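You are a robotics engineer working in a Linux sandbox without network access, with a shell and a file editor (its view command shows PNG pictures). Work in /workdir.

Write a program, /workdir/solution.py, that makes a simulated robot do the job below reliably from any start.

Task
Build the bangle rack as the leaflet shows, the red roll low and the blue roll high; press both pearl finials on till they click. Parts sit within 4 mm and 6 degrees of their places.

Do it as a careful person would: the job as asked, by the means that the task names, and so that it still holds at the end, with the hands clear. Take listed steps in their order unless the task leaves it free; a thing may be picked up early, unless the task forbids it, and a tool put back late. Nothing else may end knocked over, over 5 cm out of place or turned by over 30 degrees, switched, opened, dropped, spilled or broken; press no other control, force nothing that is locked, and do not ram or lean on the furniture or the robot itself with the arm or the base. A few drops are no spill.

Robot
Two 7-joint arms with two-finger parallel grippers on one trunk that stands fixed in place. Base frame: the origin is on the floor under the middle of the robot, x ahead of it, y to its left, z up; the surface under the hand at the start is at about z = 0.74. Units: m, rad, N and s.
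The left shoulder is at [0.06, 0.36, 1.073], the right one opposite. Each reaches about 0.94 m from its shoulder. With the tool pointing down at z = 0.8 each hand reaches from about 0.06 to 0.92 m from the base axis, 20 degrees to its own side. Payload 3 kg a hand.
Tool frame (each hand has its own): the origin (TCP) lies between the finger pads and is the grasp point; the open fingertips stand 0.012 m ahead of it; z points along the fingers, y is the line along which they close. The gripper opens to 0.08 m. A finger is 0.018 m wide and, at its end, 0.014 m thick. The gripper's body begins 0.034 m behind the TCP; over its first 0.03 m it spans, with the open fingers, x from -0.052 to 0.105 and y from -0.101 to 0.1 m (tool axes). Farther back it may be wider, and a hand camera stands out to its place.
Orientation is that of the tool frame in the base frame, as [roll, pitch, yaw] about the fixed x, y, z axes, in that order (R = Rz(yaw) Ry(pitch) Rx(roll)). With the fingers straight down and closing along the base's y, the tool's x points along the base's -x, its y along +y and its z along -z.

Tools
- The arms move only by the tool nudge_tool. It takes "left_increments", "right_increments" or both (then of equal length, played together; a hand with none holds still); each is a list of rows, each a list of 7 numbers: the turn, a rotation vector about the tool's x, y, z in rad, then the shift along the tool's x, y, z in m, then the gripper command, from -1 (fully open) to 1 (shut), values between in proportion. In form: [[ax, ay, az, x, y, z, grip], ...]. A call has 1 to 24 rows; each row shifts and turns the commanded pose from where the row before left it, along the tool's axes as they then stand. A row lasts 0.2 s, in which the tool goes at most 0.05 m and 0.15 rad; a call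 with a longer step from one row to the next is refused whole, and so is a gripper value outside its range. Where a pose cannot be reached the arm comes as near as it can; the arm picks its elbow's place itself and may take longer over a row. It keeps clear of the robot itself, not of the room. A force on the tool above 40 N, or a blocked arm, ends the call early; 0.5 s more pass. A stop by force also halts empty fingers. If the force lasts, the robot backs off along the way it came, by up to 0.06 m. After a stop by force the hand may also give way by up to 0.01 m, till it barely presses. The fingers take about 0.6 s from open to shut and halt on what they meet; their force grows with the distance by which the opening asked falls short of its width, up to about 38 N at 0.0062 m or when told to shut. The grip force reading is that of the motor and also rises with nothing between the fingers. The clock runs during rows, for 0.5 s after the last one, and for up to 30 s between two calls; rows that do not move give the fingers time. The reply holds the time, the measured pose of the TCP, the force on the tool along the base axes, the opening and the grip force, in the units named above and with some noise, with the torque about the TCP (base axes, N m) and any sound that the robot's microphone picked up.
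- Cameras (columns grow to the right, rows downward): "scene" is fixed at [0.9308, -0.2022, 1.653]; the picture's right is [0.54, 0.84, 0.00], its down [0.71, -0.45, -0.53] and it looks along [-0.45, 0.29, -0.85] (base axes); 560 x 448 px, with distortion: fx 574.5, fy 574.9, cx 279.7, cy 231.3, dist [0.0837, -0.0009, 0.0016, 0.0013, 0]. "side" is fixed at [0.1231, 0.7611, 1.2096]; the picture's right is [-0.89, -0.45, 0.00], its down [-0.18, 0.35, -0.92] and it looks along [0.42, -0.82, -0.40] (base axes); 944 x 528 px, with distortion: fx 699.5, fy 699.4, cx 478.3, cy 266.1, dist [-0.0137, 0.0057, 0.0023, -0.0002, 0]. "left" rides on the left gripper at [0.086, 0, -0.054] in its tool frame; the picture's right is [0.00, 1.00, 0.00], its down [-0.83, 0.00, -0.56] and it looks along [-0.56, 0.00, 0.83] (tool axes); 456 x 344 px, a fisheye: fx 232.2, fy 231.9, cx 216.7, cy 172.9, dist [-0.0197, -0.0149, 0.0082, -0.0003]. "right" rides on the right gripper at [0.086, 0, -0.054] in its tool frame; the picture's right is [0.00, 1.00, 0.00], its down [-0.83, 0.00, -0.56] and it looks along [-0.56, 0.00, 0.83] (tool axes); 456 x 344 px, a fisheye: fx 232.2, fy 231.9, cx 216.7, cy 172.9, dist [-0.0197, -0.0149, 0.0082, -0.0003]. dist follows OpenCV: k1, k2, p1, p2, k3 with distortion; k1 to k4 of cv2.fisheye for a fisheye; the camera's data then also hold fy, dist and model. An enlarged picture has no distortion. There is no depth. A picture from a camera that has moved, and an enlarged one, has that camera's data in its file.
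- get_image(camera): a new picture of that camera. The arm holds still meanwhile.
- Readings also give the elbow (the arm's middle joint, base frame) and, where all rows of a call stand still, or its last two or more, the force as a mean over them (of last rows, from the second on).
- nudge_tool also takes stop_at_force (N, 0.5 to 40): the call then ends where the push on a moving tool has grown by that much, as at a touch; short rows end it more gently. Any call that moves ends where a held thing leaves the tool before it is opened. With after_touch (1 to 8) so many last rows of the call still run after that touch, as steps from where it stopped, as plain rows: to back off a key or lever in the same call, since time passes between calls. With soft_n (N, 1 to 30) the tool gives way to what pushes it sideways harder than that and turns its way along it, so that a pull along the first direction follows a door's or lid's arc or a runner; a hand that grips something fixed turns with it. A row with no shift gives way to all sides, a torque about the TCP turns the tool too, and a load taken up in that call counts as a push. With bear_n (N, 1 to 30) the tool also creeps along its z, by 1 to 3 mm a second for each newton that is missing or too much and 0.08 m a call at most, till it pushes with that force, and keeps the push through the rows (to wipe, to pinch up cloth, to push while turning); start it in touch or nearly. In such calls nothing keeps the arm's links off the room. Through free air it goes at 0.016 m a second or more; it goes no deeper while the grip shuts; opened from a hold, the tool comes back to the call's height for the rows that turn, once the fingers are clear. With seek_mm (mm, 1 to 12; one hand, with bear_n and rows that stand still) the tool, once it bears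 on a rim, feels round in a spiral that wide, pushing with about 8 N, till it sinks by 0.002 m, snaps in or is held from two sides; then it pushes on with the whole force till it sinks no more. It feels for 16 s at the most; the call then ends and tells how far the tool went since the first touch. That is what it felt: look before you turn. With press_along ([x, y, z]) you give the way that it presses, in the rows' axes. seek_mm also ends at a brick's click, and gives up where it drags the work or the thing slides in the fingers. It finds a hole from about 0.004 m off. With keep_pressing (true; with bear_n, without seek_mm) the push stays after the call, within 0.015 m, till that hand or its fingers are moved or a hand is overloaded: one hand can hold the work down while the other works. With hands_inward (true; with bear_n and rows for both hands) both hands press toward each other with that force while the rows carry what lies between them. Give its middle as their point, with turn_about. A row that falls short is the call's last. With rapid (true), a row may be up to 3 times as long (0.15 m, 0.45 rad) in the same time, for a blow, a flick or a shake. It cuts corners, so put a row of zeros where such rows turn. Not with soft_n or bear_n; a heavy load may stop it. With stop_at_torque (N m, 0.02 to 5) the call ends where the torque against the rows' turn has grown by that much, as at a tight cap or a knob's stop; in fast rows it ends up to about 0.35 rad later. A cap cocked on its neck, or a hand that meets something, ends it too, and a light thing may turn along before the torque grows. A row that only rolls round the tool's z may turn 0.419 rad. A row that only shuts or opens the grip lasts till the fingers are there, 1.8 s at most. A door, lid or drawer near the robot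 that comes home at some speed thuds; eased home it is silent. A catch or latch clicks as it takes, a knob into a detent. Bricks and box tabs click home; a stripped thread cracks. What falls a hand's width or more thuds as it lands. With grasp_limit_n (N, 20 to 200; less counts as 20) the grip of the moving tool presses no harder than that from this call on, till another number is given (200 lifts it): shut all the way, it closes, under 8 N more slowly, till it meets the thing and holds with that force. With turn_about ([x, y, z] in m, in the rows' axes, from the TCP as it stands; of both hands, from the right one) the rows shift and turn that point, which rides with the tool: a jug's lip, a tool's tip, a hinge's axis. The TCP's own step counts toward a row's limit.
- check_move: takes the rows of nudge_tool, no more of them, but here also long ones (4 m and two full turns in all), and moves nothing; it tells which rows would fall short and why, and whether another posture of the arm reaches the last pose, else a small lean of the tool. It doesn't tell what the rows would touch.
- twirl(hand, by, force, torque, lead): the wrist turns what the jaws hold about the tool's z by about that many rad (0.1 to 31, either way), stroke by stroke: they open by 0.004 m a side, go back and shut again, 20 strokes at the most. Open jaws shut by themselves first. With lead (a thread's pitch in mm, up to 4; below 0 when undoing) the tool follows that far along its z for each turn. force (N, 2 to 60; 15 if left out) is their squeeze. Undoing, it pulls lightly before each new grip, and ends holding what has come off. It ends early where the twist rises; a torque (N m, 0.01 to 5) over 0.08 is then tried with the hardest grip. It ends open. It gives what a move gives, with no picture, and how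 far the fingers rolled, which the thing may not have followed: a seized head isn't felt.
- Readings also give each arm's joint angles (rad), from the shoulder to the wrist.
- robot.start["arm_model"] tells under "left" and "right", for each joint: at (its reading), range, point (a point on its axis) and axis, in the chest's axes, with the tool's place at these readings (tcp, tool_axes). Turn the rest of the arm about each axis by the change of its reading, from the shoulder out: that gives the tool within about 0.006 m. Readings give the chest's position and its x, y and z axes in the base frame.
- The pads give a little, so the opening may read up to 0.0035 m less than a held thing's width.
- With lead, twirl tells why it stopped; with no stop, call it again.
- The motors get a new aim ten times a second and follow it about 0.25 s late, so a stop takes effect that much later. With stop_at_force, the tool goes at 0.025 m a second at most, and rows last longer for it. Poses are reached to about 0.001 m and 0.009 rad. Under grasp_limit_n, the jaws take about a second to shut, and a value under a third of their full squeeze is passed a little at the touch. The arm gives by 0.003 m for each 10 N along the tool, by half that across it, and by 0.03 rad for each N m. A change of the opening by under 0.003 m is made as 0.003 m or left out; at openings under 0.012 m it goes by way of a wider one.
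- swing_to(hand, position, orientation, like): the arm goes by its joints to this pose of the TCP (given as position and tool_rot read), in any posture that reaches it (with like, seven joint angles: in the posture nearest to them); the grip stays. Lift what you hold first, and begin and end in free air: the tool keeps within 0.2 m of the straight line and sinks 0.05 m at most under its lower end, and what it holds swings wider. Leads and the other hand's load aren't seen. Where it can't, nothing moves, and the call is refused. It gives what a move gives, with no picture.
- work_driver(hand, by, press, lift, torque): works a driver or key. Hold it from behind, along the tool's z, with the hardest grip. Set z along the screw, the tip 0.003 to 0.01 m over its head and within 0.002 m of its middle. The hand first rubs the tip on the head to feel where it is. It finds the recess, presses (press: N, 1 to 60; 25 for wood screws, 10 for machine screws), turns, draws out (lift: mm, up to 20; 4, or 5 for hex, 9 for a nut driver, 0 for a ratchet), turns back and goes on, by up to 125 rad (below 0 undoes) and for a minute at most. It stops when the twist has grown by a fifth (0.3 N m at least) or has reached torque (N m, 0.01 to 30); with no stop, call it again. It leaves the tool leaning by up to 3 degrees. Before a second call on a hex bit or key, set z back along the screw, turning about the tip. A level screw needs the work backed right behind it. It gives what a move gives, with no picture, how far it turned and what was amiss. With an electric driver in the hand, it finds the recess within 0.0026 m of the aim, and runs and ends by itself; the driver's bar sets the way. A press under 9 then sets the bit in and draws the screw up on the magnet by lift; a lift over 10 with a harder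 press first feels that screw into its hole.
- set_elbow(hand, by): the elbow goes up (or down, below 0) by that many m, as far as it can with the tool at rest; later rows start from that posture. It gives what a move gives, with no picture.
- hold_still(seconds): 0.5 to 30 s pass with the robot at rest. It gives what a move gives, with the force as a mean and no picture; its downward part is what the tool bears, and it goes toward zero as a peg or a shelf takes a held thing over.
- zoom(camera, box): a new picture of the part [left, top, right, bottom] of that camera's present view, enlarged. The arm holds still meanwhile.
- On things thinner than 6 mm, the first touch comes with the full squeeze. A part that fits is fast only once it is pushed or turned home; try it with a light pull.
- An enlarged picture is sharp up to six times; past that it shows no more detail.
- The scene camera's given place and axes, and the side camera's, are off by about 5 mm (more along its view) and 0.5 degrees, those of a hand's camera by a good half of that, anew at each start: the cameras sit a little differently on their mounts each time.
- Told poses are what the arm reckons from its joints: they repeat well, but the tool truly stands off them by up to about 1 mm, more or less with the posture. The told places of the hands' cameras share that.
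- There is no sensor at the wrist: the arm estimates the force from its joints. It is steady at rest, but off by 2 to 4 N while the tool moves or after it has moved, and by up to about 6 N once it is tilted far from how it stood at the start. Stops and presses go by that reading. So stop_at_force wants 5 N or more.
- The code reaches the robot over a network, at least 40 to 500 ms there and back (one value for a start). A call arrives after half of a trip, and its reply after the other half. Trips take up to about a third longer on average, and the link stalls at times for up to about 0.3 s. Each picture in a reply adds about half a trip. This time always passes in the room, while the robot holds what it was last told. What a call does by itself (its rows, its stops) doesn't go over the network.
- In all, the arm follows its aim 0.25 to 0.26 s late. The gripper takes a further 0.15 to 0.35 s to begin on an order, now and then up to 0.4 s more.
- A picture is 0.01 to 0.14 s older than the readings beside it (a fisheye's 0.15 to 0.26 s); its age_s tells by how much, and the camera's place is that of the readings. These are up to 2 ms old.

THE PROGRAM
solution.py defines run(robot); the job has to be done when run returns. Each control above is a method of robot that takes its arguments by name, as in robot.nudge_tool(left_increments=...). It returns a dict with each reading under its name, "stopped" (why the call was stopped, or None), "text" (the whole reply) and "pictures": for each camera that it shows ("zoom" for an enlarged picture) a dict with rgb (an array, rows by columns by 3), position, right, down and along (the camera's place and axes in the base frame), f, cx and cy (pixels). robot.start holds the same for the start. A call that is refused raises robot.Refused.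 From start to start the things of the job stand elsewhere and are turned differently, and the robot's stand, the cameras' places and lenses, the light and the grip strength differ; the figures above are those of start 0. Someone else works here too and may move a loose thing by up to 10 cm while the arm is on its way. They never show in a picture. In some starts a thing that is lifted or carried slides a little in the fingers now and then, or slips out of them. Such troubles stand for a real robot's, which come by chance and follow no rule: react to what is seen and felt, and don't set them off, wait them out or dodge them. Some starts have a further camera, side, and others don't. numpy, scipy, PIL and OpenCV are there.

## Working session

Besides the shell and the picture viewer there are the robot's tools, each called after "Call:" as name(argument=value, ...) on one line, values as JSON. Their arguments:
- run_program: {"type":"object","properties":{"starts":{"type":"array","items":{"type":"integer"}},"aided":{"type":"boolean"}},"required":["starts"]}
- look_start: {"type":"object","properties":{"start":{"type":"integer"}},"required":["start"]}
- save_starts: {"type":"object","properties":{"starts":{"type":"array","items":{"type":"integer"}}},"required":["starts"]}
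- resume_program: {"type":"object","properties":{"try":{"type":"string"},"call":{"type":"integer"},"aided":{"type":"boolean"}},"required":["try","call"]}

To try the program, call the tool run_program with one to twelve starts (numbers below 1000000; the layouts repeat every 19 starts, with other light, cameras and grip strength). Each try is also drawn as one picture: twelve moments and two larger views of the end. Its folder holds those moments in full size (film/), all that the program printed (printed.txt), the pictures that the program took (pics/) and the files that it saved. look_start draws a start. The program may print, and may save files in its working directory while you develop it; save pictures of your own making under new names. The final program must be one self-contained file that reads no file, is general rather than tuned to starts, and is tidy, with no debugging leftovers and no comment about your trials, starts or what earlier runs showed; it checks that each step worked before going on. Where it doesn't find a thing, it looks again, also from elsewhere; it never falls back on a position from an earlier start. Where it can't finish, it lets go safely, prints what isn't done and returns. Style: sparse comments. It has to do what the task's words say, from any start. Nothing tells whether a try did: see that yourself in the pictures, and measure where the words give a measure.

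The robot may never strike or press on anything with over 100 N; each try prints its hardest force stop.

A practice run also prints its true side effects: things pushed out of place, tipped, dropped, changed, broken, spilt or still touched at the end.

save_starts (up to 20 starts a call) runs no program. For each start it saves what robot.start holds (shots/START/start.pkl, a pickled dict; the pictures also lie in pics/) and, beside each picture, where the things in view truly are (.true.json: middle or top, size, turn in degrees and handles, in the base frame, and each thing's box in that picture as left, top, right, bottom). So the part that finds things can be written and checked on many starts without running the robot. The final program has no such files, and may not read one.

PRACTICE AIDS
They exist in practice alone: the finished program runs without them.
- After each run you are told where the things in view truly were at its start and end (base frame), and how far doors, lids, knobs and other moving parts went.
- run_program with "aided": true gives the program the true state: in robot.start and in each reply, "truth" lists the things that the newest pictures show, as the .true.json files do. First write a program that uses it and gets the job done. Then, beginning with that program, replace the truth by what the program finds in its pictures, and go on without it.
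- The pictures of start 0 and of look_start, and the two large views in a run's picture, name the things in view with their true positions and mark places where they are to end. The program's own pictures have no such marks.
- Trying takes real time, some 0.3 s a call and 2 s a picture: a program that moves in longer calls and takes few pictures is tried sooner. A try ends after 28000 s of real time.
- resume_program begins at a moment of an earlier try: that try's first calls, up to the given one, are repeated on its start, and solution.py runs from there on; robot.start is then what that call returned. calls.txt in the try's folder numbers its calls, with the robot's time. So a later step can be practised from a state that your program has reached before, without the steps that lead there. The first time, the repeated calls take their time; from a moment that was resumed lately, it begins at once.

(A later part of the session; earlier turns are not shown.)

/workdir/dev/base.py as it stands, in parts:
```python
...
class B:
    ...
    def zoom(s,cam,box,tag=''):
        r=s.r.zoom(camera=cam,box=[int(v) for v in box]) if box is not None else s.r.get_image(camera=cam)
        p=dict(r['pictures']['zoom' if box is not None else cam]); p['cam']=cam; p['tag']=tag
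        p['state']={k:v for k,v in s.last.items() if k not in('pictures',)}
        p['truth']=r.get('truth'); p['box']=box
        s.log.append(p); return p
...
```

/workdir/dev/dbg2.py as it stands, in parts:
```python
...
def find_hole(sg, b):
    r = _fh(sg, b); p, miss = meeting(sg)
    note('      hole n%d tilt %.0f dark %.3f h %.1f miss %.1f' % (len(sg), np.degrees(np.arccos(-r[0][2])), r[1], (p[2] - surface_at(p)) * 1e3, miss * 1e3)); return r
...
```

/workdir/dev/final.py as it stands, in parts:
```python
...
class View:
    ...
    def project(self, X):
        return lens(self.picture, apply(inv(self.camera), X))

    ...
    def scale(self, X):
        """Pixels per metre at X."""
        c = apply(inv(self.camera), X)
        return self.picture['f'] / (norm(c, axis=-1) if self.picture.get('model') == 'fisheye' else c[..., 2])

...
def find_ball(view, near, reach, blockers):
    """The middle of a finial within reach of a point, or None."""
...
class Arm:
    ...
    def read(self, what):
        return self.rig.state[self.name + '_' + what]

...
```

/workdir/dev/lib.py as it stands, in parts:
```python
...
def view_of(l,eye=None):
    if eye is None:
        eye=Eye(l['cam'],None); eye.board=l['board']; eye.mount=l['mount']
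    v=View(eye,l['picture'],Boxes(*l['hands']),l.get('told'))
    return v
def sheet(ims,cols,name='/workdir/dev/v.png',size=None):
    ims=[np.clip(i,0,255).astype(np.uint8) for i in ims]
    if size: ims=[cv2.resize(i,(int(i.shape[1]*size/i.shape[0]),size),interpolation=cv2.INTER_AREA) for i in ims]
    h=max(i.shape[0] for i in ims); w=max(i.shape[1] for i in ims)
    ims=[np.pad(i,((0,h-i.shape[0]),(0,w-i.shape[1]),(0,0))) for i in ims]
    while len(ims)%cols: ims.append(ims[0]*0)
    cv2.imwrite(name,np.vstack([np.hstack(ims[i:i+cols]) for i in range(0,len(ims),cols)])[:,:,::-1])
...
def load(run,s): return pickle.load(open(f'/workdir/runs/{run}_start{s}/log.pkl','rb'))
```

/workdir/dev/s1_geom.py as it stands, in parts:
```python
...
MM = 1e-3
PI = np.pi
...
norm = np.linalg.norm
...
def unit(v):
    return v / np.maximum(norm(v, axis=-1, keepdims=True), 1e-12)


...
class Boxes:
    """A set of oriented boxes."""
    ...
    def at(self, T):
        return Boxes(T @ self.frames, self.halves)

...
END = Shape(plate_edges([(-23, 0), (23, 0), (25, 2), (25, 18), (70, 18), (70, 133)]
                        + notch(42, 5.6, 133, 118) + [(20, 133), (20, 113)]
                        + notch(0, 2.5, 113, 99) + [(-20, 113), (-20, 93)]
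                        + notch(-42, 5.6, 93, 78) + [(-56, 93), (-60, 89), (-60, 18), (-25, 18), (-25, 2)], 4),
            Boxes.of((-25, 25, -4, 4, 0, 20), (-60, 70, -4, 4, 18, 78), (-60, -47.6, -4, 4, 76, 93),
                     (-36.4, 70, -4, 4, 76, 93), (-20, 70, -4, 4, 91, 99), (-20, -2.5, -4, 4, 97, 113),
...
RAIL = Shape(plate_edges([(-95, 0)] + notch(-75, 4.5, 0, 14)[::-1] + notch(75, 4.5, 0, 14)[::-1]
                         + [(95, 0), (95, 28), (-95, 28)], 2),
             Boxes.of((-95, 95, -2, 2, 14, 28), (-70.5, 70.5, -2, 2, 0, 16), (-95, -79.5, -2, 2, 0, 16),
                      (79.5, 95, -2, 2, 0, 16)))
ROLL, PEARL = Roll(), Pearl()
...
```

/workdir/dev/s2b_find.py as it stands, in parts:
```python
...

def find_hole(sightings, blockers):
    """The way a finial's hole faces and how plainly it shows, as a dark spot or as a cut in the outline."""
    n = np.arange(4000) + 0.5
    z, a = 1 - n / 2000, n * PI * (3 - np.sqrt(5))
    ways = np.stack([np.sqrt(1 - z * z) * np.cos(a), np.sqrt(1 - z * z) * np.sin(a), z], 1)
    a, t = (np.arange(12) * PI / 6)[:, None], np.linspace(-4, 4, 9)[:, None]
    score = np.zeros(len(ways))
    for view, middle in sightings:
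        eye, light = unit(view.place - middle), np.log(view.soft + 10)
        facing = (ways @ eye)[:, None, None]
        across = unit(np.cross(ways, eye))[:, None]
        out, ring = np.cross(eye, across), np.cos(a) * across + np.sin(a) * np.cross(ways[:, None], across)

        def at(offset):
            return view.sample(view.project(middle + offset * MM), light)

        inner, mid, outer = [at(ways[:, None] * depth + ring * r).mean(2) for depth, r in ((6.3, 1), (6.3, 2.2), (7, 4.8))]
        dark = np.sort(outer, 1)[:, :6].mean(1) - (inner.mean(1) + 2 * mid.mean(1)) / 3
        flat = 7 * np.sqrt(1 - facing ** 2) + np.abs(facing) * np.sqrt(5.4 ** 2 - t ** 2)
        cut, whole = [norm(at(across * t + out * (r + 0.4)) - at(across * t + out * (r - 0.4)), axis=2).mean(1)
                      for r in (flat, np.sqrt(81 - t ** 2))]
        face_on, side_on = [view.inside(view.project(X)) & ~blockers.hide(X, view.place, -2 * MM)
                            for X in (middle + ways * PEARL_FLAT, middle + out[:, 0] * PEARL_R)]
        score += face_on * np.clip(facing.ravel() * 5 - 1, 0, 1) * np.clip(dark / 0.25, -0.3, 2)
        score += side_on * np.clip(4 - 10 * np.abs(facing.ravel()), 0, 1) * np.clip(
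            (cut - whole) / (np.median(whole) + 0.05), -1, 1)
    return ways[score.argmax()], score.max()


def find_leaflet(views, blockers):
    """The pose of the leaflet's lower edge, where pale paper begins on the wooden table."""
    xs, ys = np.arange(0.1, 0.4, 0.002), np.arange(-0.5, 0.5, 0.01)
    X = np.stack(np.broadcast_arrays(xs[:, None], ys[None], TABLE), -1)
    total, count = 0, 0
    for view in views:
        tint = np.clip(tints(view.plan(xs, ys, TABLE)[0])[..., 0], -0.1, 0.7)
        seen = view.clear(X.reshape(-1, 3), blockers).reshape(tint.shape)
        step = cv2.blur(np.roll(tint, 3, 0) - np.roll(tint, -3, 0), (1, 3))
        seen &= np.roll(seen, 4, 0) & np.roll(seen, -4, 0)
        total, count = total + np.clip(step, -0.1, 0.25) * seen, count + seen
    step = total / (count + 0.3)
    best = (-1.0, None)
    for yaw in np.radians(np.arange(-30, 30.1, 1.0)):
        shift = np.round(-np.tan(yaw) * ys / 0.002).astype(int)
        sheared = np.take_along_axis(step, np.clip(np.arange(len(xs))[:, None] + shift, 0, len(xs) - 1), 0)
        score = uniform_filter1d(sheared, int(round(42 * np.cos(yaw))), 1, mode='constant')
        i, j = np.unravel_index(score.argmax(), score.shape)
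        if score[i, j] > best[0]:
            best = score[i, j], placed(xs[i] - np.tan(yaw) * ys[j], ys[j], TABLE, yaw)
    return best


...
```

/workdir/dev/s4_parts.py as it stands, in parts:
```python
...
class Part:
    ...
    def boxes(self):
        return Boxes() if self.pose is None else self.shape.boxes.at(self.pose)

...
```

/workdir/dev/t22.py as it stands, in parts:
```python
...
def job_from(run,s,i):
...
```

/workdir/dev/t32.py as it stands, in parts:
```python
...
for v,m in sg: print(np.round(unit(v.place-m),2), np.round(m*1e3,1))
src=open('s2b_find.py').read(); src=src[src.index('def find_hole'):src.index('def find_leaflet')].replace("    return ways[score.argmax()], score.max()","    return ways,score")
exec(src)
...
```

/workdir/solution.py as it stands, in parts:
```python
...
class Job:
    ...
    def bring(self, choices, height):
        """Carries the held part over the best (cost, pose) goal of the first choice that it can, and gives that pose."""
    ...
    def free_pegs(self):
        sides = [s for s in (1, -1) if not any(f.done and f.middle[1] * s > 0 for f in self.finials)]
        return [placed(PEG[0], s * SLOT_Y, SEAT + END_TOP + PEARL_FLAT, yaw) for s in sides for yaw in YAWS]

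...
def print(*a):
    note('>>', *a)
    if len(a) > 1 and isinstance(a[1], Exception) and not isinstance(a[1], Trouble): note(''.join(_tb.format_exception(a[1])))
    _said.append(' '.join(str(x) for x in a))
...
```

```bash
cd /workdir; for f in $(grep -l "held thing left" runs/*/notes.txt); do echo "== $f"; grep -B2 -A6 "held thing left" $f | grep -v '^>>' | grep -v recover | cut -c1-200 | head -14; done | head -150; sed -n 1,30p dev/t22.py
```

```text
== runs/010_start152/notes.txt
end near 22 t 41.8 z 146 inhand [ 4.8 -0.3 76.1] 90.0 0 w 0.0299
end shut 24 t 45.3 z 111 inhand [ 4.7 -0.4 40.9] 90.0 0 w 0.0075
   #25 nudge_tool ['stopped in row 2 (right hand): the held thing left the tool; the commanded pose is now the measured one']
TROUBLE end the right hand was stopped: stopped in row 2 (right hand): the held thing left the tool; the commanded pose is now the measured one
lost 25 t 46.5 z 141 inhand [-1.2 -1.1 70. ] 90.0 3 w 0.0
[([5.0, 75.0, 74.0], -90.0, 0), ([32.0, -149.0, 70.0], 90.0, 0)]
rail high 30 t 59.2 z 221 inhand [  1.2  -0.1 206.9] -90.0 0 w 0.0197
rail near 31 t 60.9 z 56 inhand [ 0.7  0.4 42.5] -90.0 0 w 0.0197
rail near 32 t 62.1 z 56 inhand [ 0.4  0.2 42.3] -90.0 0 w 0.0197
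rail shut 34 t 65.4 z 21 inhand [0.4 0.2 7.3] -90.0 0 w 0.0035
== runs/010_start190/notes.txt
end near 7 t 15.1 z 146 inhand [ 5.   0.2 75.7] -90.0 0 w 0.0297
end shut 9 t 19.1 z 111 inhand [ 5.4  0.  40. ] -90.0 0 w 0.0076
   #10 nudge_tool ['stopped in row 2 (left hand): the held thing left the tool; the commanded pose is now the measured one']
TROUBLE end the left hand was stopped: stopped in row 2 (left hand): the held thing left the tool; the commanded pose is now the measured one
lost 10 t 20.5 z 142 inhand [ 3.9 -0.2 70.6] -89.0 0 w 0.0
[([46.0, 150.0, 70.0], -89.0, 0), ([35.0, -150.0, 70.0], 90.0, 0)]
end high 14 t 32.7 z 312 inhand [  6.   -0.1 241.8] 90.0 0 w 0.0302
end near 15 t 34.7 z 146 inhand [ 5.8  0.3 76.2] 90.0 0 w 0.0302
end near 16 t 36.1 z 146 inhand [ 5.8  0.1 76.5] 90.0 0 w 0.0302
end shut 18 t 39.9 z 111 inhand [ 4.8 -0.4 41.4] 90.0 0 w 0.0076
end lift 19 t 41.2 z 141 inhand [ 5.2 -0.3 40.4] 90.0 0 w 0.0076
end lift 20 t 42.3 z 162 inhand [ 6.  -0.2 91.6] 90.0 0 w 0.0
   #21 nudge_tool ['stopped in row 1 (right hand): the held thing left the tool; the commanded pose is now the measured one']
TROUBLE end the right hand was stopped: stopped in row 1 (right hand): the held thing left the tool; the commanded pose is now the measured one
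== runs/011_start190/notes.txt
end lift 10 t 21.9 z 140 inhand [18.1 -0.1 40.3] -90.0 0 w 0.0078 el [0.23 0.32 1.35] [ 0.2  0.3  0.1  2.2 -0.1  0.7  0.4]
end lift 11 t 23.0 z 162 inhand [18.3 -0.1 40.6] -90.0 0 w 0.0078 el [0.22 0.32 1.36] [ 0.2  0.3  0.1  2.2 -0.1  0.7  0.3]
   #12 nudge_tool ['stopped in row 5 (left hand): the held thing left the tool; the commanded pose is now the measured one']
TROUBLE end the left hand was stopped: stopped in row 5 (left hand): the held thing left the tool; the commanded pose is now the measured one
lost 12 t 24.7 z 161 inhand [-14.1 -29.1 135. ] 126.0 90 w 0.0 el [0.21 0.31 1.36] [ 0.3  0.3  0.2  2.2 -0.1  0.7  0.5]
up 14 t 27.7 z 221 inhand [-14.2 -28.8 194.5] 126.0 90 w 0.03 el [0.18 0.31 1.37] [ 0.2  0.2  0.2  2.1 -0.   0.8  0.5]
park 15 t 31.1 z 318 inhand [-203.1 -348.9  293. ] 126.0 90 w 0.03 el [-0.08  0.36  1.37] [-0.1 -0.7 -0.2  2.7 -0.1  1.1 -0.2]
[([45.0, 59.0, 26.0], 126.0, 90), ([35.0, -150.0, 70.0], 90.0, 0)]
end high 17 t 38.6 z 311 inhand [ 20.3   1.4 240.8] 90.0 0 w 0.0302 el [ 0.14 -0.32  1.39] [ 0.7  0.  -0.2  2.1  0.   1.1 -2.7]
end near 18 t 40.5 z 147 inhand [19.4 -0.5 76.5] 90.0 0 w 0.0302 el [ 0.2  -0.27  1.35] [ 0.7  0.3 -0.2  2.2  0.1  0.7 -2.8]
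== runs/013_start19/notes.txt
   #277 nudge_tool ["right joints allow a turn about the tool's z of: [4.189, -2.967]"]
#279 t424 check_hold blue roll L58 sh 0.79 est [   6.5 -296.3   42.5] err [0.5 0.7 0.5] yaw -95.0 tilt 14 tool [   6.4 -296.3   41.5] F [-0.3 -0.1 -1.1] w 0.0272 grip [-0.1 -0.1 -1. ]
   #280 nudge_tool ["right joints allow a turn about the tool's z of: [3.491, -2.094]", 'heard: thud', 'stopped in row 8 (right hand): the held thing left the tool; the commanded pose is now the measu
   #281 nudge_tool ["right joints allow a turn about the tool's z of: [3.491, -2.094]"]
   #282 nudge_tool ["right joints allow a turn about the tool's z of: [3.491, -2.269]"]
   #283 nudge_tool ["right joints allow a turn about the tool's z of: [3.491, -2.269]"]
   #284 nudge_tool ["right joints allow a turn about the tool's z of: [2.094, -3.665]"]
#286 t435 spot True blue roll L59 sh 0.78 est [   7.5 -297.1    4.4] err [ 1.5  0.9 -7.6] yaw -95.0 tilt 15
--
   #653 nudge_tool ["right joints allow a turn about the tool's z of: [5.236, -2.269]"]
#655 t1282 check_hold finial L128 sh 0.88 est [ -84.  -212.    40.7] err [-0.   1.   1.7] yaw -44.0 tilt 123 tool [ -86.4 -215.5   46.4] F [0.4 0.2 0.3] w 0.0162 grip [-1.6  0.8  7. ]
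   #656 nudge_tool ["right joints allow a turn about the tool's z of: [3.316, -3.316]", 'stopped in row 11 (right hand): the held thing left the tool; the commanded pose is now the measured one']
   #657 nudge_tool ["right joints allow a turn about the tool's z of: [3.316, -3.316]"]
   #658 nudge_tool ["right joints allow a turn about the tool's z of: [3.491, -3.142]"]
== runs/015_start1/notes.txt
#185 t299 seen_goal L44 sh 0.73 shift [-0.   1.1  0. ]
#188 t304 touch True tool [ 24.2 -73.7 139.2] F [-0.2 -1.   1.5]
   #189 nudge_tool ['the right tool went since the first touch: [0.003, 0.0004, -0.0006]', 'stopped in row 2 (right hand): the held thing left the tool; the commanded pose is now the measured one']
#189 t314 seek tool [ 26.9 -73.  138.3]
#195 t322 spot False right end L45 sh 0.17 
#199 t330 spot False right end L46 sh 0.23 
#203 t338 spot False right end L47 sh 0.24 
== runs/015_start2/notes.txt
#228 take red roll left c1.12 hand [ 65.6 406.4   2.2  -0.3   0.   -0. ] w0.050 to [-42.   0.] t25
#240 t380 check_hold red roll L52 sh 0.89 est [ 65.8 406.2  32.7] err [ 0.8  0.2 -0.3] yaw -16.0 tilt 176 tool [ 66.  406.3  31.9] F [-0.2  0.4 -2.1] w 0.0277 grip [ 0.1 -0.1 -0.8]
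   #241 nudge_tool ['stopped in row 17 (left hand): the held thing left the tool; the commanded pose is now the measured one']
#247 t391 spot True red roll L53 sh 0.84 est [ 22.1 215.8  18.1] err [ 2.1 -0.2 -5.9] yaw -53.0 tilt 161
#251 t398 study False red roll L54 sh 0.44 est [ 22.1 215.8  18.1] err [ 2.1 -0.2 -5.9] yaw -53.0 tilt 161 off 271.4
#255 t405 spot True red roll L55 sh 0.77 est [ 21.5 214.2  19.9] err [ 1.5 -1.8 -4.1] yaw -53.0 tilt 161
#264 t421 study True red roll L57 sh 0.86 est [ 20.9 216.2  24.6] err [0.9 0.2 0.6] yaw -53.0 tilt 161 off 266.9
#264 take red roll left c0.87 hand [ 20.8 216.   23.7  -0.9  -0.2  -0.1] w0.050 to [-42.   0.] t40
== runs/016_start17/notes.txt
#318 take blue roll right c0.70 hand [   1.7 -393.9    3.     2.7    0.     0. ] w0.050 to [42.  0.] t0
#330 t504 check_hold blue roll L70 sh 0.86 est [   0.8 -394.6   33.3] err [ 0.8 -0.6  0.3] yaw 155.0 tilt 131 tool [   1.5 -394.7   32.1] F [-0.2  0.2 -1.5] w 0.0272 grip [-0.7  0.2 -1.2]
   #331 nudge_tool ['stopped in row 4 (right hand): the held thing left the tool; the commanded pose is now the measured one']
#337 t515 spot True blue roll L71 sh 0.77 est [  -6.1 -411.2    1. ] err [ 1.9 -0.2 -2. ] yaw 155.0 tilt 79
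#345 t527 study True blue roll L73 sh 0.93 est [  -6.4 -410.7    3.6] err [1.6 0.3 0.6] yaw 155.0 tilt 79 off 497.5
#345 take blue roll right c0.74 hand [  -6.4 -410.7    2.6    2.7    0.     0. ] w0.050 to [42.  0.] t0
#357 t547 check_hold blue roll L75 sh 0.91 est [  -7.  -410.6   32.4] err [ 1.  -0.6 -0.6] yaw 155.0 tilt 78 tool [  -6.6 -410.6   31.4] F [-0.4  0.9 -1.8] w 0.0272 grip [-0.4  0.1 -1. ]
#360 t554 check_hold blue roll L76 sh 0.96 est [ 41.1  -0.2 169.5] err [ 0.1 -0.2 -0.5] yaw 90.0 tilt 78 tool [ 41.2  -0.5 168.4] F [-0.5  0.8 -0.6] w 0.0272 grip [-0.3  0.1 -1.1]
== runs/017_start1/notes.txt
#355 t593 touch False tool [-176.6   84.7    5.8] F [-1.   0.9  0.1]
#359 t597 check_hold finial L76 sh 1.00 est [-178.4   85.9   28.1] err [-0.4  0.9  0.1] yaw 58.0 tilt 79 tool [-176.6   84.8   35.7] F [-1.4 -0.9 -0.4] w 0.0160 grip [0.4 0.1 7.8]
   #360 nudge_tool ['stopped in row 6 (left hand): the held thing left the tool; the commanded pose is now the measured one']
#369 t612 study_finial False finial L78 sh 1.00 est [-332.9  175.9   -4. ] err [-172.9   44.9    0. ] yaw -20.0 tilt 143 hole 0.0
      hole n2 tilt 145 dark 2.664 h 10.0 miss 0.1
#377 t625 study_finial True finial L80 sh 1.00 est [-159.4  130.8   -2. ] err [ 0.6 -0.2  2. ] yaw -20.0 tilt 143 hole 143.0
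#377 t625 spot True finial L80 sh 1.00 est [-159.4  130.8   -2. ] err [ 0.6 -0.2  2. ] yaw -20.0 tilt 143
      hole n2 tilt 146 dark 2.757 h 9.8 miss 0.1
== runs/017_start16/notes.txt
#357 t553 confirm finial L75 sh 1.00 est [-60.3 189.4   7.8] err [-0.3 -0.6 -0.2] yaw -94.0 tilt 0
#359 t558 touch False tool [-59.8 190.3  13.2] F [-0.3  0.3  2.3]
   #361 nudge_tool ['stopped in row 2 (left hand): the held thing left the tool; the commanded pose is now the measured one']
      hole n2 tilt 69 dark 0.000 h 8.4 miss 0.5
#375 t581 study_finial True finial L78 sh 1.00 est [-60.3 188.3   8.4] err [ 0.7 -0.7  0.4] yaw -101.0 tilt 0 hole 0.0
#375 t581 spot True finial L78 sh 1.00 est [-60.3 188.3   8.4] err [ 0.7 -0.7  0.4] yaw -101.0 tilt 0
      hole n2 tilt 70 dark 0.000 h 8.3 miss 0.4
#385 t598 study_finial True finial L80 sh 1.00 est [-60.5 188.1   8.3] err [ 0.5 -0.9  0.3] yaw -101.0 tilt 0 hole 0.0
== runs/017_start17/notes.txt
#138 t232 touch False tool [151.3  87.8   4.7] F [0.5 1.1 0.1]
#142 t235 check_hold finial L31 sh 1.00 est [149.3  88.1  26.1] err [ 1.3 -0.9 -0.9] yaw -157.0 tilt 15 tool [151.2  87.9  34.7] F [ 0.4 -1.   0.1] w 0.0161 grip [ 1.8 -0.   8.6]
   #143 nudge_tool ['heard: thud', 'stopped in row 12 (left hand): the held thing left the tool; the commanded pose is now the measured one']
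      hole n2 tilt 117 dark 3.354 h 9.4 miss 0.1
#157 t258 study_finial True finial L34 sh 1.00 est [ 53.4 205.2   9.4] err [ 1.4 -0.8  1.4] yaw -31.0 tilt 120 hole 120.0
#157 t258 spot True finial L34 sh 1.00 est [ 53.4 205.2   9.4] err [ 1.4 -0.8  1.4] yaw -31.0 tilt 120
      hole n2 tilt 117 dark 3.569 h 9.7 miss 0.1
#167 t274 study_finial True finial L36 sh 1.00 est [ 53.4 205.6   9.7] err [ 1.4 -0.4  1.7] yaw -31.0 tilt 120 hole 120.0
== runs/017_start171/notes.txt
#277 t450 touch False tool [-43.1 237.1  17.3] F [ 1.1 -0.4  0. ]
#281 t454 check_hold red roll L58 sh 0.93 est [-31.5 234.5  49.4] err [0.5 0.5 0.4] yaw -13.0 tilt 13 tool [-42.8 237.   47.2] F [ 0.3 -0.3 -1.7] w 0.0274 grip [-11.7   0.2  -1.6]
   #282 nudge_tool ['stopped in row 4 (left hand): the held thing left the tool; the commanded pose is now the measured one']
#288 t464 spot True red roll L59 sh 0.70 est [-42.3 234.6  24. ] err [-0.3 -0.4  6. ] yaw -6.0 tilt 25
#297 t480 study True red roll L61 sh 0.97 est [-42.  235.4  18. ] err [-0.   0.4 -0. ] yaw -6.0 tilt 25 off 336.6
#297 take red roll left c1.10 hand [-42.  235.4  17.   -0.1   0.   -0. ] w0.050 to [-42.   0.] t25
#303 t489 confirm red roll L62 sh 0.98 est [-41.7 235.8  16.9] err [ 0.3  0.8 -1.1] yaw -6.0 tilt 25
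#305 t494 touch False tool [-41.6 235.6  16.1] F [-0.7  0.2  0.9]
== runs/017_start9/notes.txt
#322 t460 touch False tool [  -7.4 -216.9   13.8] F [-0.7  0.   0.1]
#326 t463 check_hold finial L69 sh 1.00 est [  -6.7 -216.9   38.4] err [ 0.3  0.1 -0.6] yaw 14.0 tilt 5 tool [  -7.4 -217.    43.3] F [-0.8  0.6  0.1] w 0.0165 grip [-0.7  0.1  4.9]
   #327 nudge_tool ['heard: thud, thud, thud, thud', 'stopped in row 4 (right hand): the held thing left the tool; the commanded pose is now the measured one']
#333 t471 spot False finial L70 sh 1.00 
#336 t474 spot False finial L71 sh 1.00 
#343 t482 study_finial False finial L73 sh 1.00 est [-331.1  -38.3   -4. ] err [-200.1   93.7  -12. ] yaw -139.0 tilt 0 hole 0.0
#348 t489 study_finial False finial L74 sh 1.00 est [-227.2  116.4   -4. ] err [-96.2 248.4 -12. ] yaw -139.0 tilt 0 hole 0.0
#353 t496 study_finial False finial L75 sh 1.00 est [-333.1 -138.1   -4. ] err [-202.1   -6.1  -12. ] yaw -139.0 tilt 0 hole 0.0
from lib import *
def job_from(run,s,i):
    L=load(run,s); l=L[i]
    job=Job(FakeRobot(s%19))
    for a in job.arms:
        tool,w,cit,board,mount=l['arms'][a.name]; a.eye.board=board; a.eye.mount=mount
        T=board@tool; job.rig.state[a.name+'_position']=T[:3,3]; job.rig.state[a.name+'_tool_rot']=Rotation.from_matrix(T[:3,:3]).as_euler('xyz'); job.rig.state[a.name+'_width']=w; a.lose_aim()
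    for p,(n,T) in zip(job.parts,l['parts']): p.pose=T
    job.leaflet=Boxes(*l['leaflet']) if 'leaflet' in l else Boxes(l['fixed'][0][-2:],l['fixed'][1][-2:])
    for p,d in zip(job.parts,l.get('done',[])): p.done=d
    if l['held'] is not None: job.held=(job.arms[l['cam']=='right'],job.parts[l['held']]); job.grip=l['grip']
    return job,L
if __name__=='__main__':
    job,L=job_from('016',6,126)
    arm,part=job.held
    print(strain(arm,arm.tool),len(job.resting_places(part)),part.tilt, room_costs(np.array([arm.tool]),0.03,job.obstacles(part)))
    p=best_plan([arm], part, [(0.0, arm.tool, part.opening)], job.resting_places(part), job.obstacles(part)); print(p and fmt(p.goal))
```

```bash
cd /workdir; cp solution.py dev/solution_017.py; cat > dev/slip.py <<'EOF'
import numpy as np
def show(tag, r):
    print(tag, 't', r['t'], 'w', r['right_width'], 'F', r['right_gripper_force'], r['stopped'], [l for l in r['text'].split('\n') if l.startswith('heard')])
def run(robot):
    g = 1 - OPEN / 0.04
    opt = {'grasp_limit_n': LIMIT} if LIMIT else {}
    show('shut', robot.nudge_tool(right_increments=[[0, 0, 0, 0, 0, 0, g]], **opt))
    show('lift', robot.nudge_tool(right_increments=[[0, 0, 0, 0, 0, -0.015, g]] * 2))
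    show('still', robot.hold_still(seconds=0.5))
    r = robot.nudge_tool(right_increments=[[0, 0, 0, 0, 0, 0, g]] + [[0, 0, 0, -0.0168, 0.0168, 0, g]] * 4 + [[0, 0, 0, 0, 0, -0.022, g]] * 6)
    show('carry', r)
    show('still', robot.hold_still(seconds=3))
EOF
(echo "OPEN, LIMIT = 0.0, 0"; cat dev/slip.py) > solution.py
```

```text
(no output)
```

Call:
resume_program(try="017_start9", call=322, aided=true)

```text
start 9: the program ran to its end; ended at 470 s after 5 calls; force stops 0; side effects: br finial2 is still touched; picture: runs/018_start9/film.png
truly, at the start (base frame, m): rack end middle [0.583, 0.19, 0.822], turned -90.0 degrees; rack end middle [0.573, -0.11, 0.822], turned 90.0 degrees; tie rail middle [0.428, 0.04, 0.766], turned -90.0 degrees; bangle roll middle [0.626, 0.418, 0.755], turned -61.0 degrees; bangle roll middle [0.649, 0.036, 0.767], turned -88.0 degrees; pearl finial middle [0.407, -0.092, 0.76], turned -139.0 degrees; pearl finial middle [0.531, -0.177, 0.76], turned 15.0 degrees; rack plinth middle [0.538, 0.04, 0.763], turned -90.0 degrees; grey work board middle [0.538, 0.04, 0.755], turned -90.0 degrees; bangle rack leaflet middle [0.826, 0.091, 0.873], turned -97.0 degrees
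truly, at the end (base frame, m): rack end middle [0.549, 0.126, 0.828], turned -81.0 degrees; rack end middle [0.572, -0.022, 0.836], turned -82.0 degrees; tie rail middle [0.555, 0.053, 0.86], turned -81.0 degrees; bangle roll middle [0.514, 0.048, 0.844], turned -81.0 degrees; bangle roll middle [0.601, 0.064, 0.892], turned -78.0 degrees; pearl finial middle [0.414, -0.081, 0.76], turned -138.0 degrees; pearl finial middle [0.596, -0.109, 0.922], turned 22.0 degrees; rack plinth middle [0.556, 0.048, 0.768], turned -82.0 degrees; grey work board middle [0.544, 0.053, 0.755], turned -89.0 degrees; bangle rack leaflet middle [0.826, 0.091, 0.873], turned -97.0 degrees
shut t 461.4 w 0.0165 F 36.5 None []
lift t 462.4 w 0.0172 F 0.7 None []
still t 463.4 w 0.0162 F 36.5 None []
carry t 466.2 w 0.0162 F 36.1 None []
still t 469.8 w 0.0162 F 35.7 None []
```

```bash
cd /workdir; cat > dev/t33.py <<'EOF'
from t22 import *
job,L=job_from('017',9,69); arm,part=job.held
def send(rows,**k):
    print(np.round(rows,5).tolist()); raise SystemExit
arm.send=send; arm.squeeze=1.0
part.goals=job.free_pegs()
job.bring([[(0,T) for T in part.goals]], part.entry+0.014)
EOF
cd dev; python3 t33.py | tee rows9.txt; cd ..; cat > dev/slip.py <<'EOF'
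import numpy as np
def show(tag, r):
    print(tag, 't', r['t'], 'w', r['right_width'], 'F', r['right_gripper_force'], r['stopped'], [l for l in r['text'].split('\n') if l.startswith('heard')])
def run(robot):
    g = 1 - OPEN / 0.04
    opt = {'grasp_limit_n': LIMIT} if LIMIT else {}
    show('shut', robot.nudge_tool(right_increments=[[0, 0, 0, 0, 0, 0, g]], **opt))
    show('lift', robot.nudge_tool(right_increments=[[0, 0, 0, 0, 0, -0.015, g]] * 2))
    show('still', robot.hold_still(seconds=0.5))
    robot.zoom(camera='right', box=[100, 100, 200, 200])
    r = robot.nudge_tool(right_increments=[row[:6] + [g] for row in ROWS])
    show('carry', r)
    show('still', robot.hold_still(seconds=3))
EOF
(echo "OPEN, LIMIT = 0.0, 0"; echo "ROWS = $(cat dev/rows9.txt)"; cat dev/slip.py) > solution.py
```

```text
[[-0.0, 0.0, -0.0, -0.0, 2e-05, -0.02, 1.0], [0.0, -0.0, -0.0, -0.0, 2e-05, -0.02, 1.0], [0.0, -0.0, -0.0, -0.0, 2e-05, -0.02, 1.0], [0.0, -0.0, -0.0, -0.0, 2e-05, -0.02, 1.0], [0.0, -6e-05, 0.06545, -0.01679, 0.01682, 2e-05, 1.0], [0.0, -6e-05, 0.06545, -0.01566, 0.01789, 2e-05, 1.0], [0.0, -6e-05, 0.06545, -0.01445, 0.01887, 2e-05, 1.0], [0.0, -6e-05, 0.06545, -0.01319, 0.01978, 2e-05, 1.0], [-0.0, -0.0, 0.0, -0.0, 2e-05, -0.02275, 1.0], [-0.0, -0.0, 0.0, -0.0, 2e-05, -0.02275, 1.0], [-0.0, -0.0, 0.0, -0.0, 2e-05, -0.02275, 1.0], [-0.0, -0.0, 0.0, 0.00653, 0.02412, 2e-05, 1.0], [-0.0, -0.0, 0.0, 0.00653, 0.02412, 2e-05, 1.0], [-0.0, -0.0, 0.0, 0.00653, 0.02412, 2e-05, 1.0], [-0.0, -0.0, 0.0, 0.0, -2e-05, 0.02, 1.0]]
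```

Call:
resume_program(try="017_start9", call=322, aided=true)

```text
start 9: the program ran to its end; ended at 471 s after 6 calls; force stops 0; side effects: br finial2 is still touched; picture: runs/019_start9/film.png
truly, at the start (base frame, m): rack end middle [0.583, 0.19, 0.822], turned -90.0 degrees; rack end middle [0.573, -0.11, 0.822], turned 90.0 degrees; tie rail middle [0.428, 0.04, 0.766], turned -90.0 degrees; bangle roll middle [0.626, 0.418, 0.755], turned -61.0 degrees; bangle roll middle [0.649, 0.036, 0.767], turned -88.0 degrees; pearl finial middle [0.407, -0.092, 0.76], turned -139.0 degrees; pearl finial middle [0.531, -0.177, 0.76], turned 15.0 degrees; rack plinth middle [0.538, 0.04, 0.763], turned -90.0 degrees; grey work board middle [0.538, 0.04, 0.755], turned -90.0 degrees; bangle rack leaflet middle [0.826, 0.091, 0.873], turned -97.0 degrees
truly, at the end (base frame, m): rack end middle [0.543, 0.115, 0.826], turned -90.0 degrees; rack end middle [0.543, -0.035, 0.827], turned -90.0 degrees; tie rail middle [0.538, 0.04, 0.855], turned -90.0 degrees; bangle roll middle [0.496, 0.041, 0.839], turned -90.0 degrees; bangle roll middle [0.58, 0.039, 0.879], turned -90.0 degrees; pearl finial middle [0.407, -0.092, 0.76], turned -139.0 degrees; pearl finial middle [0.597, -0.035, 0.919], turned -1.0 degrees; rack plinth middle [0.538, 0.04, 0.763], turned -90.0 degrees; grey work board middle [0.538, 0.04, 0.755], turned -90.0 degrees; bangle rack leaflet middle [0.826, 0.091, 0.873], turned -97.0 degrees
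shut t 461.4 w 0.0165 F 36.5 None []
lift t 462.4 w 0.0165 F 36.5 None []
still t 463.4 w 0.0165 F 36.5 None []
carry t 467.1 w 0.0165 F 35.9 None []
still t 470.7 w 0.0165 F 36.4 None []
```

```bash
cd /workdir; cat > solution.py <<'EOF'
import numpy as np
def show(tag, r):
    print(tag, 't', r['t'], 'w', r['right_width'], 'F', r['right_gripper_force'], r['stopped'], [l for l in r['text'].split('\n') if l.startswith('heard')])
def run(robot):
    def jaws(w, **k): return robot.nudge_tool(right_increments=[[0, 0, 0, 0, 0, 0, 1 - w / 0.04]], **k)
    for w in (0.018, 0.0175, 0.017, 0.016, 0.015, 0.013):
        jaws(0.026); show('asked %.4f' % w, jaws(w)); show('   ', robot.hold_still(seconds=0.5))
    jaws(0.026); show('limit', jaws(0, grasp_limit_n=20)); show('   ', robot.hold_still(seconds=0.5))
    jaws(0.026, grasp_limit_n=200); jaws(0.0165)
    g = 1 - 0.0165 / 0.04
    for k in range(6):
        r = robot.nudge_tool(right_increments=[[0, 0, 0, 0, 0, -0.02, g]] * 5 + [[0, 0, 0, 0, 0, 0.02, g]] * (4 if k == 0 else 5))
        show('ride', r)
        if r['stopped']: break
    show('still', robot.hold_still(seconds=3))
    robot.nudge_tool(right_increments=[[0, 0, 0, 0, 0, -0.02, g]] * 2)
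EOF
```

```text
(no output)
```

Call:
resume_program(try="017_start9", call=322, aided=true)

```text
start 9: the program ran to its end; ended at 498 s after 28 calls; force stops 0; side effects: br finial2 is still touched; picture: runs/020_start9/film.png
truly, at the start (base frame, m): rack end middle [0.583, 0.19, 0.822], turned -90.0 degrees; rack end middle [0.573, -0.11, 0.822], turned 90.0 degrees; tie rail middle [0.428, 0.04, 0.766], turned -90.0 degrees; bangle roll middle [0.626, 0.418, 0.755], turned -61.0 degrees; bangle roll middle [0.649, 0.036, 0.767], turned -88.0 degrees; pearl finial middle [0.407, -0.092, 0.76], turned -139.0 degrees; pearl finial middle [0.531, -0.177, 0.76], turned 15.0 degrees; rack plinth middle [0.538, 0.04, 0.763], turned -90.0 degrees; grey work board middle [0.538, 0.04, 0.755], turned -90.0 degrees; bangle rack leaflet middle [0.826, 0.091, 0.873], turned -97.0 degrees
truly, at the end (base frame, m): rack end middle [0.543, 0.115, 0.826], turned -90.0 degrees; rack end middle [0.543, -0.035, 0.827], turned -90.0 degrees; tie rail middle [0.538, 0.04, 0.855], turned -90.0 degrees; bangle roll middle [0.496, 0.041, 0.839], turned -90.0 degrees; bangle roll middle [0.58, 0.039, 0.879], turned -90.0 degrees; pearl finial middle [0.407, -0.092, 0.76], turned -139.0 degrees; pearl finial middle [0.53, -0.177, 0.821], turned 15.0 degrees; rack plinth middle [0.538, 0.04, 0.763], turned -90.0 degrees; grey work board middle [0.538, 0.04, 0.755], turned -90.0 degrees; bangle rack leaflet middle [0.826, 0.091, 0.873], turned -97.0 degrees
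asked 0.0180 t 462.2 w 0.0179 F 0.2 None []
    t 463.2 w 0.0179 F 0.1 None []
asked 0.0175 t 465.4 w 0.0179 F 0.1 None []
    t 466.4 w 0.0179 F 0.2 None []
asked 0.0170 t 468.6 w 0.0173 F 1.6 None []
    t 469.6 w 0.0173 F 1.3 None []
asked 0.0160 t 472.2 w 0.0168 F 17.7 None []
    t 473.2 w 0.0168 F 17.4 None []
asked 0.0150 t 475.7 w 0.0168 F 17.1 None []
    t 476.7 w 0.0168 F 17.0 None []
asked 0.0130 t 478.9 w 0.0168 F 17.9 None []
    t 479.9 w 0.0168 F 17.9 None []
limit t 483.0 w 0.017 F 17.1 None []
    t 484.0 w 0.017 F 17.1 None []
ride t 488.7 w 0.017 F 16.7 None []
ride t 491.3 w 0.017 F 17.8 None []
ride t 493.9 w 0.0165 F 36.0 stopped in row 10 (right hand): the held thing left the tool; the commanded pose is now the measured one []
still t 497.5 w 0.0165 F 35.6 None []
```

```bash
cd /workdir; cat runs/01[3-7]_start*/notes.txt | grep "study_finial True" | sed 's/.*tilt \([0-9]*\) hole \([0-9]*\).*/\1 \2/' | sort -n | uniq -c | awk '{printf "%s/%s:%s  ", $2,$3,$1}'; echo; cat dev/t27.py; cat dev/t20.py; cat dev/ed.py
```

```text
0/:2  0/0:121  0/78:2  0/91:1  13/0:7  15/0:4  77/:15  77/0:3  77/75:1  77/78:8  77/94:2  77/95:6  77/96:1  77/97:2  77/98:9  80/78:3  80/81:1  80/82:2  80/99:1  105/104:1  105/106:4  120/116:1  120/120:35  120/125:1  143/141:1  143/142:2  143/143:12  143/145:1  180/179:1  
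from lib import *
D=[d for d in pickle.load(open('fin2.pkl','rb')) if not d['held'] and not d['src'].endswith('t15')]
SH={'end':END,'rail':RAIL,'roll':ROLL,'finial':PEARL}
G=[]
for d in D:
    if G and G[-1][-1]['src']==d['src'] and norm(G[-1][-1]['p']-d['p'])<1.5e-3 and abs(G[-1][-1]['t']['tilt']-d['t']['tilt'])<4: G[-1].append(d)
    else: G.append([d])
print(len(G),[ (g[0]['src'][-3:],len(g),g[0]['t']['tilt']) for g in G if g[0]['t']['tilt']>10])
ims=[]
for g in G:
    if g[0]['t']['tilt']>10:
        for d in g[:4]:
            v=view_of(d); p=d['p']; q=v.project(p); r=v.scale(p)*0.014
            M=np.array([[r/70,0,q[0]-r],[0,r/70,q[1]-r]])
            im=cv2.warpAffine(v.rgb,M,(140,140),flags=cv2.WARP_INVERSE_MAP|cv2.INTER_LINEAR)
            cv2.putText(im,'%s:%d t%d'%(d['src'][-2:],d['i'],d['t']['tilt']),(2,12),0,0.45,(0,0,255),1); ims.append(im)
print(len(ims)); sheet(ims[:88],11)
print(D[0]['t'])
# dataset of finial close-ups
from lib import *
import os
D=[]
SH={'end':END,'rail':RAIL,'roll':ROLL,'finial':PEARL}
for f in sorted(glob.glob('/workdir/runs/01[4-9]_start*/log.pkl')+glob.glob('/workdir/runs/0[2-9]*_start*/log.pkl')):
    L=pickle.load(open(f,'rb'))
    for i,l in enumerate(L):
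        if l['cam']=='scene' or l['picture'].get('model')=='fisheye' or not l.get('truth') or l.get('P') is None: continue
        v=view_of(l)
        mid=v.camera
        span=v.size[0]/v.picture['f']
        if span>0.55: continue
        held=l['held'] is not None and l['held']>=5
        for t in l['truth']:
            if t['name']!='pearl finial': continue
            p=np.array(t['centre'])-l['P']; q=v.project(p)
            if not (np.abs(q/v.size-0.5)<0.36).all(): continue
            parts=[(n,T) for k,(n,T) in enumerate(l['parts']) if T is not None and not (k>=5 and norm(T[:3,3]-p)<0.03)]
            pic=dict(l['picture']); pic['rgb']=np.asarray(pic['rgb']).astype(np.uint8)
            D.append(dict(src=f.split('/')[-2],i=i,n=l['n'],cam=l['cam'],picture=pic,told=l['told'],board=l['board'],mount=l['mount'],hands=l['hands'],p=p,t=t,held=held,parts=parts,fixed=l['fixed']))
pickle.dump(D,open('fin2.pkl','wb')); print(len(D),sum(d['held'] for d in D)); print(D[0]['t'], D[0]['picture']['rgb'].shape)
def sub(f,a,b,n=1):
    s=open(f).read(); assert s.count(a)>=1,(f,a); open(f,'w').write(s.replace(a,b) if n==0 else s.replace(a,b,n))
def between(f,a,b,new):
    s=open(f).read(); i=s.index(a); j=s.index(b,i) if b else len(s); open(f,'w').write(s[:i]+new+s[j:])
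```

```bash
cd /workdir/dev; sed -i "s#glob.glob('/workdir/runs/01\[4-9\]_start\*/log.pkl')#glob.glob('/workdir/runs/01[4-7]_start*/log.pkl')#" t20.py; python3 t20.py; cat > t34.py <<'EOF'
from lib import *
ims=[]
for s,ii in ((6,(86,87,88)),(12,(87,88,89,93,94,95))):
    L=load('017',s)
    for i in ii:
        l=L[i]; v=view_of(l)
        ps=[np.array(t['centre'])-l['P'] for t in l['truth'] if t['name']=='pearl finial']
        p=min(ps,key=lambda p:norm(v.project(p)-v.size/2)); q=v.project(p); r=v.scale(p)*0.014
        M=np.array([[r/150,0,q[0]-r],[0,r/150,q[1]-r]])
        ims.append(cv2.warpAffine(v.rgb,M,(300,300),flags=cv2.WARP_INVERSE_MAP|cv2.INTER_LINEAR)); print(np.round(unit(v.place-p),2))
sheet(ims,3)
EOF
python3 t34.py
```

```text
906 266
{'name': 'pearl finial', 'centre': [0.491, 0.296, 0.748], 'size': [0.018, 0.018, 0.016], 'yaw': 59.0, 'tilt': 143, 'foot_top_z': [0.736, 0.76]} (456, 456, 3)
[-0.03 -0.06  1.  ]
[-0.18  0.67  0.72]
[ 0.01 -0.81  0.58]
[-0.03 -0.07  1.  ]
[0.61 0.35 0.72]
[ 0.   -0.81  0.58]
[-0.03 -0.07  1.  ]
[0.61 0.35 0.71]
[ 0.01 -0.81  0.58]
```

View /workdir/dev/v.png

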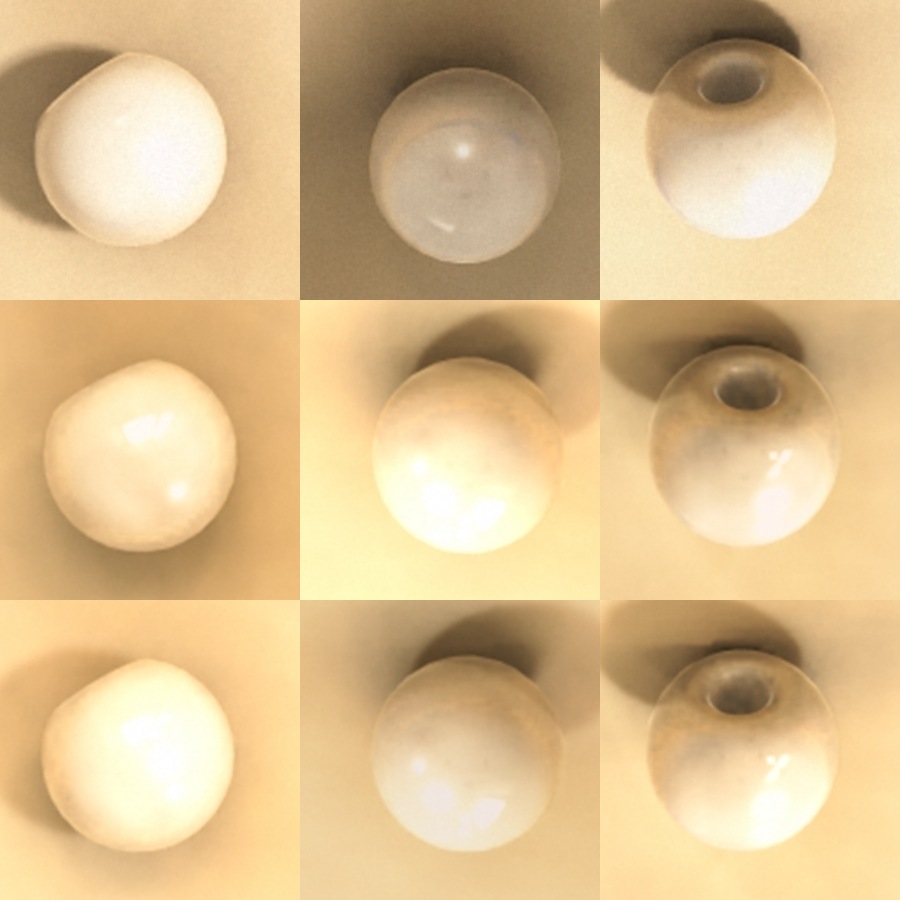

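```bash
cd /workdir/dev; cat > t35.py <<'EOF'
from lib import *
D=[d for d in pickle.load(open('fin2.pkl','rb')) if not d['held'] and not d['src'].endswith('t15')]
SH={'end':END,'rail':RAIL,'roll':ROLL,'finial':PEARL}
G=[]
for d in D:
    if G and G[-1][-1]['src']==d['src'] and norm(G[-1][-1]['p']-d['p'])<1.5e-3 and abs(G[-1][-1]['t']['tilt']-d['t']['tilt'])<4 and d['i']-G[-1][-1]['i']<3: G[-1].append(d)
    else: G.append([d])
out=[]
for g in G:
    bl=Boxes(*g[0]['fixed'])
    for n,T in g[0]['parts']: bl=bl+SH[n.split()[-1]].boxes.at(T)
    sg=[]
    for d in g[:4]:
        v=view_of(d)
        if norm(v.place-d['p'])<0.18: continue
        m=find_ball(v,d['p'],0.007,bl)
        if m is not None: sg.append((d,m))
    if len(sg)>=2: out.append((sg,bl.frames,bl.halves))
pickle.dump(out,open('fin3.pkl','wb')); print(len(out))
EOF
python3 t35.py
cat > t36.py <<'EOF'
from lib import *
O=pickle.load(open('fin3.pkl','rb'))
SG=[([(view_of(d),m) for d,m in sg],Boxes(f,h),sg[0][0]) for sg,f,h in O]
def ev(fh):
    res={}
    for sg,bl,d in SG:
        w,s=fh(sg,bl); t=np.degrees(np.arccos(-w[2]))
        res.setdefault(int(round(d['t']['tilt']/4)*4) if d['t']['tilt']>20 else 0,[]).append((round(t),round(float(s),2),len(sg),d['src'][1:3]+'_'+d['src'][9:]+':%d'%d['i']))
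    for k in sorted(res):
        r=res[k]
        if k==0: r=sorted(r,key=lambda x:-x[1]); print(k,len(r),'>0.12:',sum(x[1]>0.12 for x in r),r[:7])
        else: print(k,' '.join('%d/%.1f/%d'%x[:3] for x in r))
if __name__=='__main__': ev(find_hole)
EOF
time python3 t36.py
```

```text
172
0 113 >0.12: 6 [(87, 0.58, 4, '17_190:77'), (109, 0.44, 4, '17_190:20'), (87, 0.41, 4, '17_171:91'), (79, 0.37, 4, '17_171:20'), (67, 0.17, 4, '17_190:90'), (57, 0.16, 2, '16_8:19'), (71, 0.1, 2, '15_2:17')]
76 70/1.5/2 75/1.4/4 75/1.6/2 98/1.0/2 75/0.7/3 72/1.5/2 70/1.5/2 94/1.4/3 98/1.5/3 94/1.4/3 98/1.4/3 95/1.4/3 97/1.5/3 95/1.3/3 75/1.5/3 98/1.4/3 98/1.6/3 96/1.5/3 98/1.4/3 98/1.5/3 95/1.6/3 95/1.6/3 95/1.6/3 98/1.6/3 98/1.6/3 97/1.4/3 95/1.5/3 75/1.5/4
80 99/1.7/3 78/1.7/4 75/1.6/2 80/0.7/4
104 106/5.2/4
120 120/2.0/2 116/2.6/2 116/2.6/2 116/3.4/2 115/1.6/2 117/1.8/2 116/2.0/2 120/4.3/4 117/5.8/4 121/1.9/2 117/1.8/2 117/6.9/4 117/3.5/2 115/1.5/2 115/1.7/2 116/2.0/2 118/2.5/4
144 144/4.0/2 144/4.0/2 144/4.0/2 144/3.5/2 145/5.4/4 146/3.0/2 144/2.7/2 146/3.2/2 146/4.0/2
real	0m42.068s
user	0m36.822s
sys	0m5.334s
```

```bash
cd /workdir/dev; cat > t37.py <<'EOF'
from t36 import *
src=open('s2b_find.py').read(); src=src[src.index('def find_hole'):src.index('def find_leaflet')]
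a=src.index("        inner, mid, outer ="); b=src.index("        flat = 7")
def variant(code):
    g=dict(globals()); exec(src[:a]+code+src[b:],g); print('==',code); ev(g['find_hole'])
V=["""        step = np.subtract(*[at(ways[:, None] * 7 + ring * r).mean(2) for r in (3.7, 2.2)])
        dark = np.sort(step, 1)[:, :8].mean(1) * 1.5
""",
"""        step = np.subtract(*[at(ways[:, None] * 7.2 + ring * r).mean(2) for r in (3.4, 2.0)])
        dark = np.sort(step, 1)[:, 1:7].mean(1) * 1.5
"""]
variant(V[int(sys.argv[1])])
EOF
(python3 t37.py 0 > o0.txt & python3 t37.py 1 > o1.txt; wait); cat o0.txt o1.txt; nproc
```

```text
==         step = np.subtract(*[at(ways[:, None] * 7 + ring * r).mean(2) for r in (3.7, 2.2)])
        dark = np.sort(step, 1)[:, :8].mean(1) * 1.5

0 113 >0.12: 13 [(94, 0.63, 4, '17_190:77'), (87, 0.41, 4, '17_171:91'), (178, 0.37, 4, '16_6:70'), (79, 0.37, 4, '17_171:20'), (105, 0.36, 2, '17_16:57'), (109, 0.3, 4, '17_190:20'), (174, 0.2, 3, '17_6:73')]
76 70/1.5/2 75/1.4/4 75/1.6/2 98/1.0/2 110/0.3/3 72/1.5/2 70/1.5/2 95/1.7/3 95/1.8/3 94/1.9/3 98/1.8/3 97/1.7/3 94/1.8/3 93/1.7/3 97/1.8/3 98/2.0/3 95/2.2/3 95/2.1/3 95/2.0/3 95/2.2/3 95/2.1/3 95/2.0/3 95/2.1/3 95/2.1/3 95/2.1/3 95/2.0/3 97/2.0/3 75/1.1/4
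80 96/2.2/3 78/1.5/4 75/1.6/2 105/2.1/4
104 110/5.6/4
120 121/1.6/2 124/3.4/2 124/3.5/2 124/3.5/2 125/0.8/2 125/1.2/2 126/1.2/2 125/5.0/4 124/6.5/4 121/1.6/2 121/1.6/2 127/7.5/4 127/3.6/2 125/0.9/2 125/1.0/2 126/1.2/2 124/3.0/4
144 147/4.0/2 147/4.0/2 147/4.0/2 146/4.0/2 146/5.4/4 147/3.0/2 146/2.8/2 146/3.3/2 147/4.0/2
2bash:  6103 Killed                     python3 t37.py 1 > o1.txt
```

```bash
cd /workdir/dev; cat > t38.py <<'EOF'
from lib import *
O=pickle.load(open('fin3.pkl','rb'))
ims=[]
for sg,f,h in O:
    d=sg[0][0]
    if 70<d['t']['tilt']<125 and len(sg)>=3 and len(ims)<12 and (len(ims)<4 or '017_start6' not in d['src'] and '017_start12' not in d['src']):
        S=[(view_of(d),m) for d,m in sg]; w,s=find_hole(S,Boxes(f,h)); az=np.arctan2(w[1],w[0])
        v,m=max(S,key=lambda x:unit(x[0].place-x[1])@w)
        q=v.project(m); r=v.scale(m)*0.013; M=np.array([[r/150,0,q[0]-r],[0,r/150,q[1]-r]])
        im=cv2.warpAffine(v.rgb,M,(300,300),flags=cv2.WARP_INVERSE_MAP|cv2.INTER_LINEAR).astype(np.uint8)
        def dots(X,c):
            for p in (v.project(X)-(q-r))*150/r: cv2.circle(im,tuple(np.round(p).astype(int)),1,c,-1)
        e=unit(v.place-m); a=np.arange(24)[:,None]*PI/12
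        def ring(w,dep,rad):
            u=unit(np.cross(w,[.3,.4,.1])); return m+(w*dep+(np.cos(a)*u+np.sin(a)*np.cross(w,u))*rad)*MM
        t=np.radians(d['t']['tilt']); wt=np.array([np.sin(t)*np.cos(az),np.sin(t)*np.sin(az),-np.cos(t)])
        dots(ring(e,0,9),(0,0,255)); dots(ring(wt,7,3),(0,200,0)); dots(ring(w,7,3),(255,0,0))
        cv2.putText(im,'%d -> %d'%(d['t']['tilt'],np.degrees(np.arccos(-w[2]))),(2,14),0,0.5,(0,0,255),1); ims.append(im)
sheet(ims,4)
EOF
python3 t38.py
```

```text
(no output)
```

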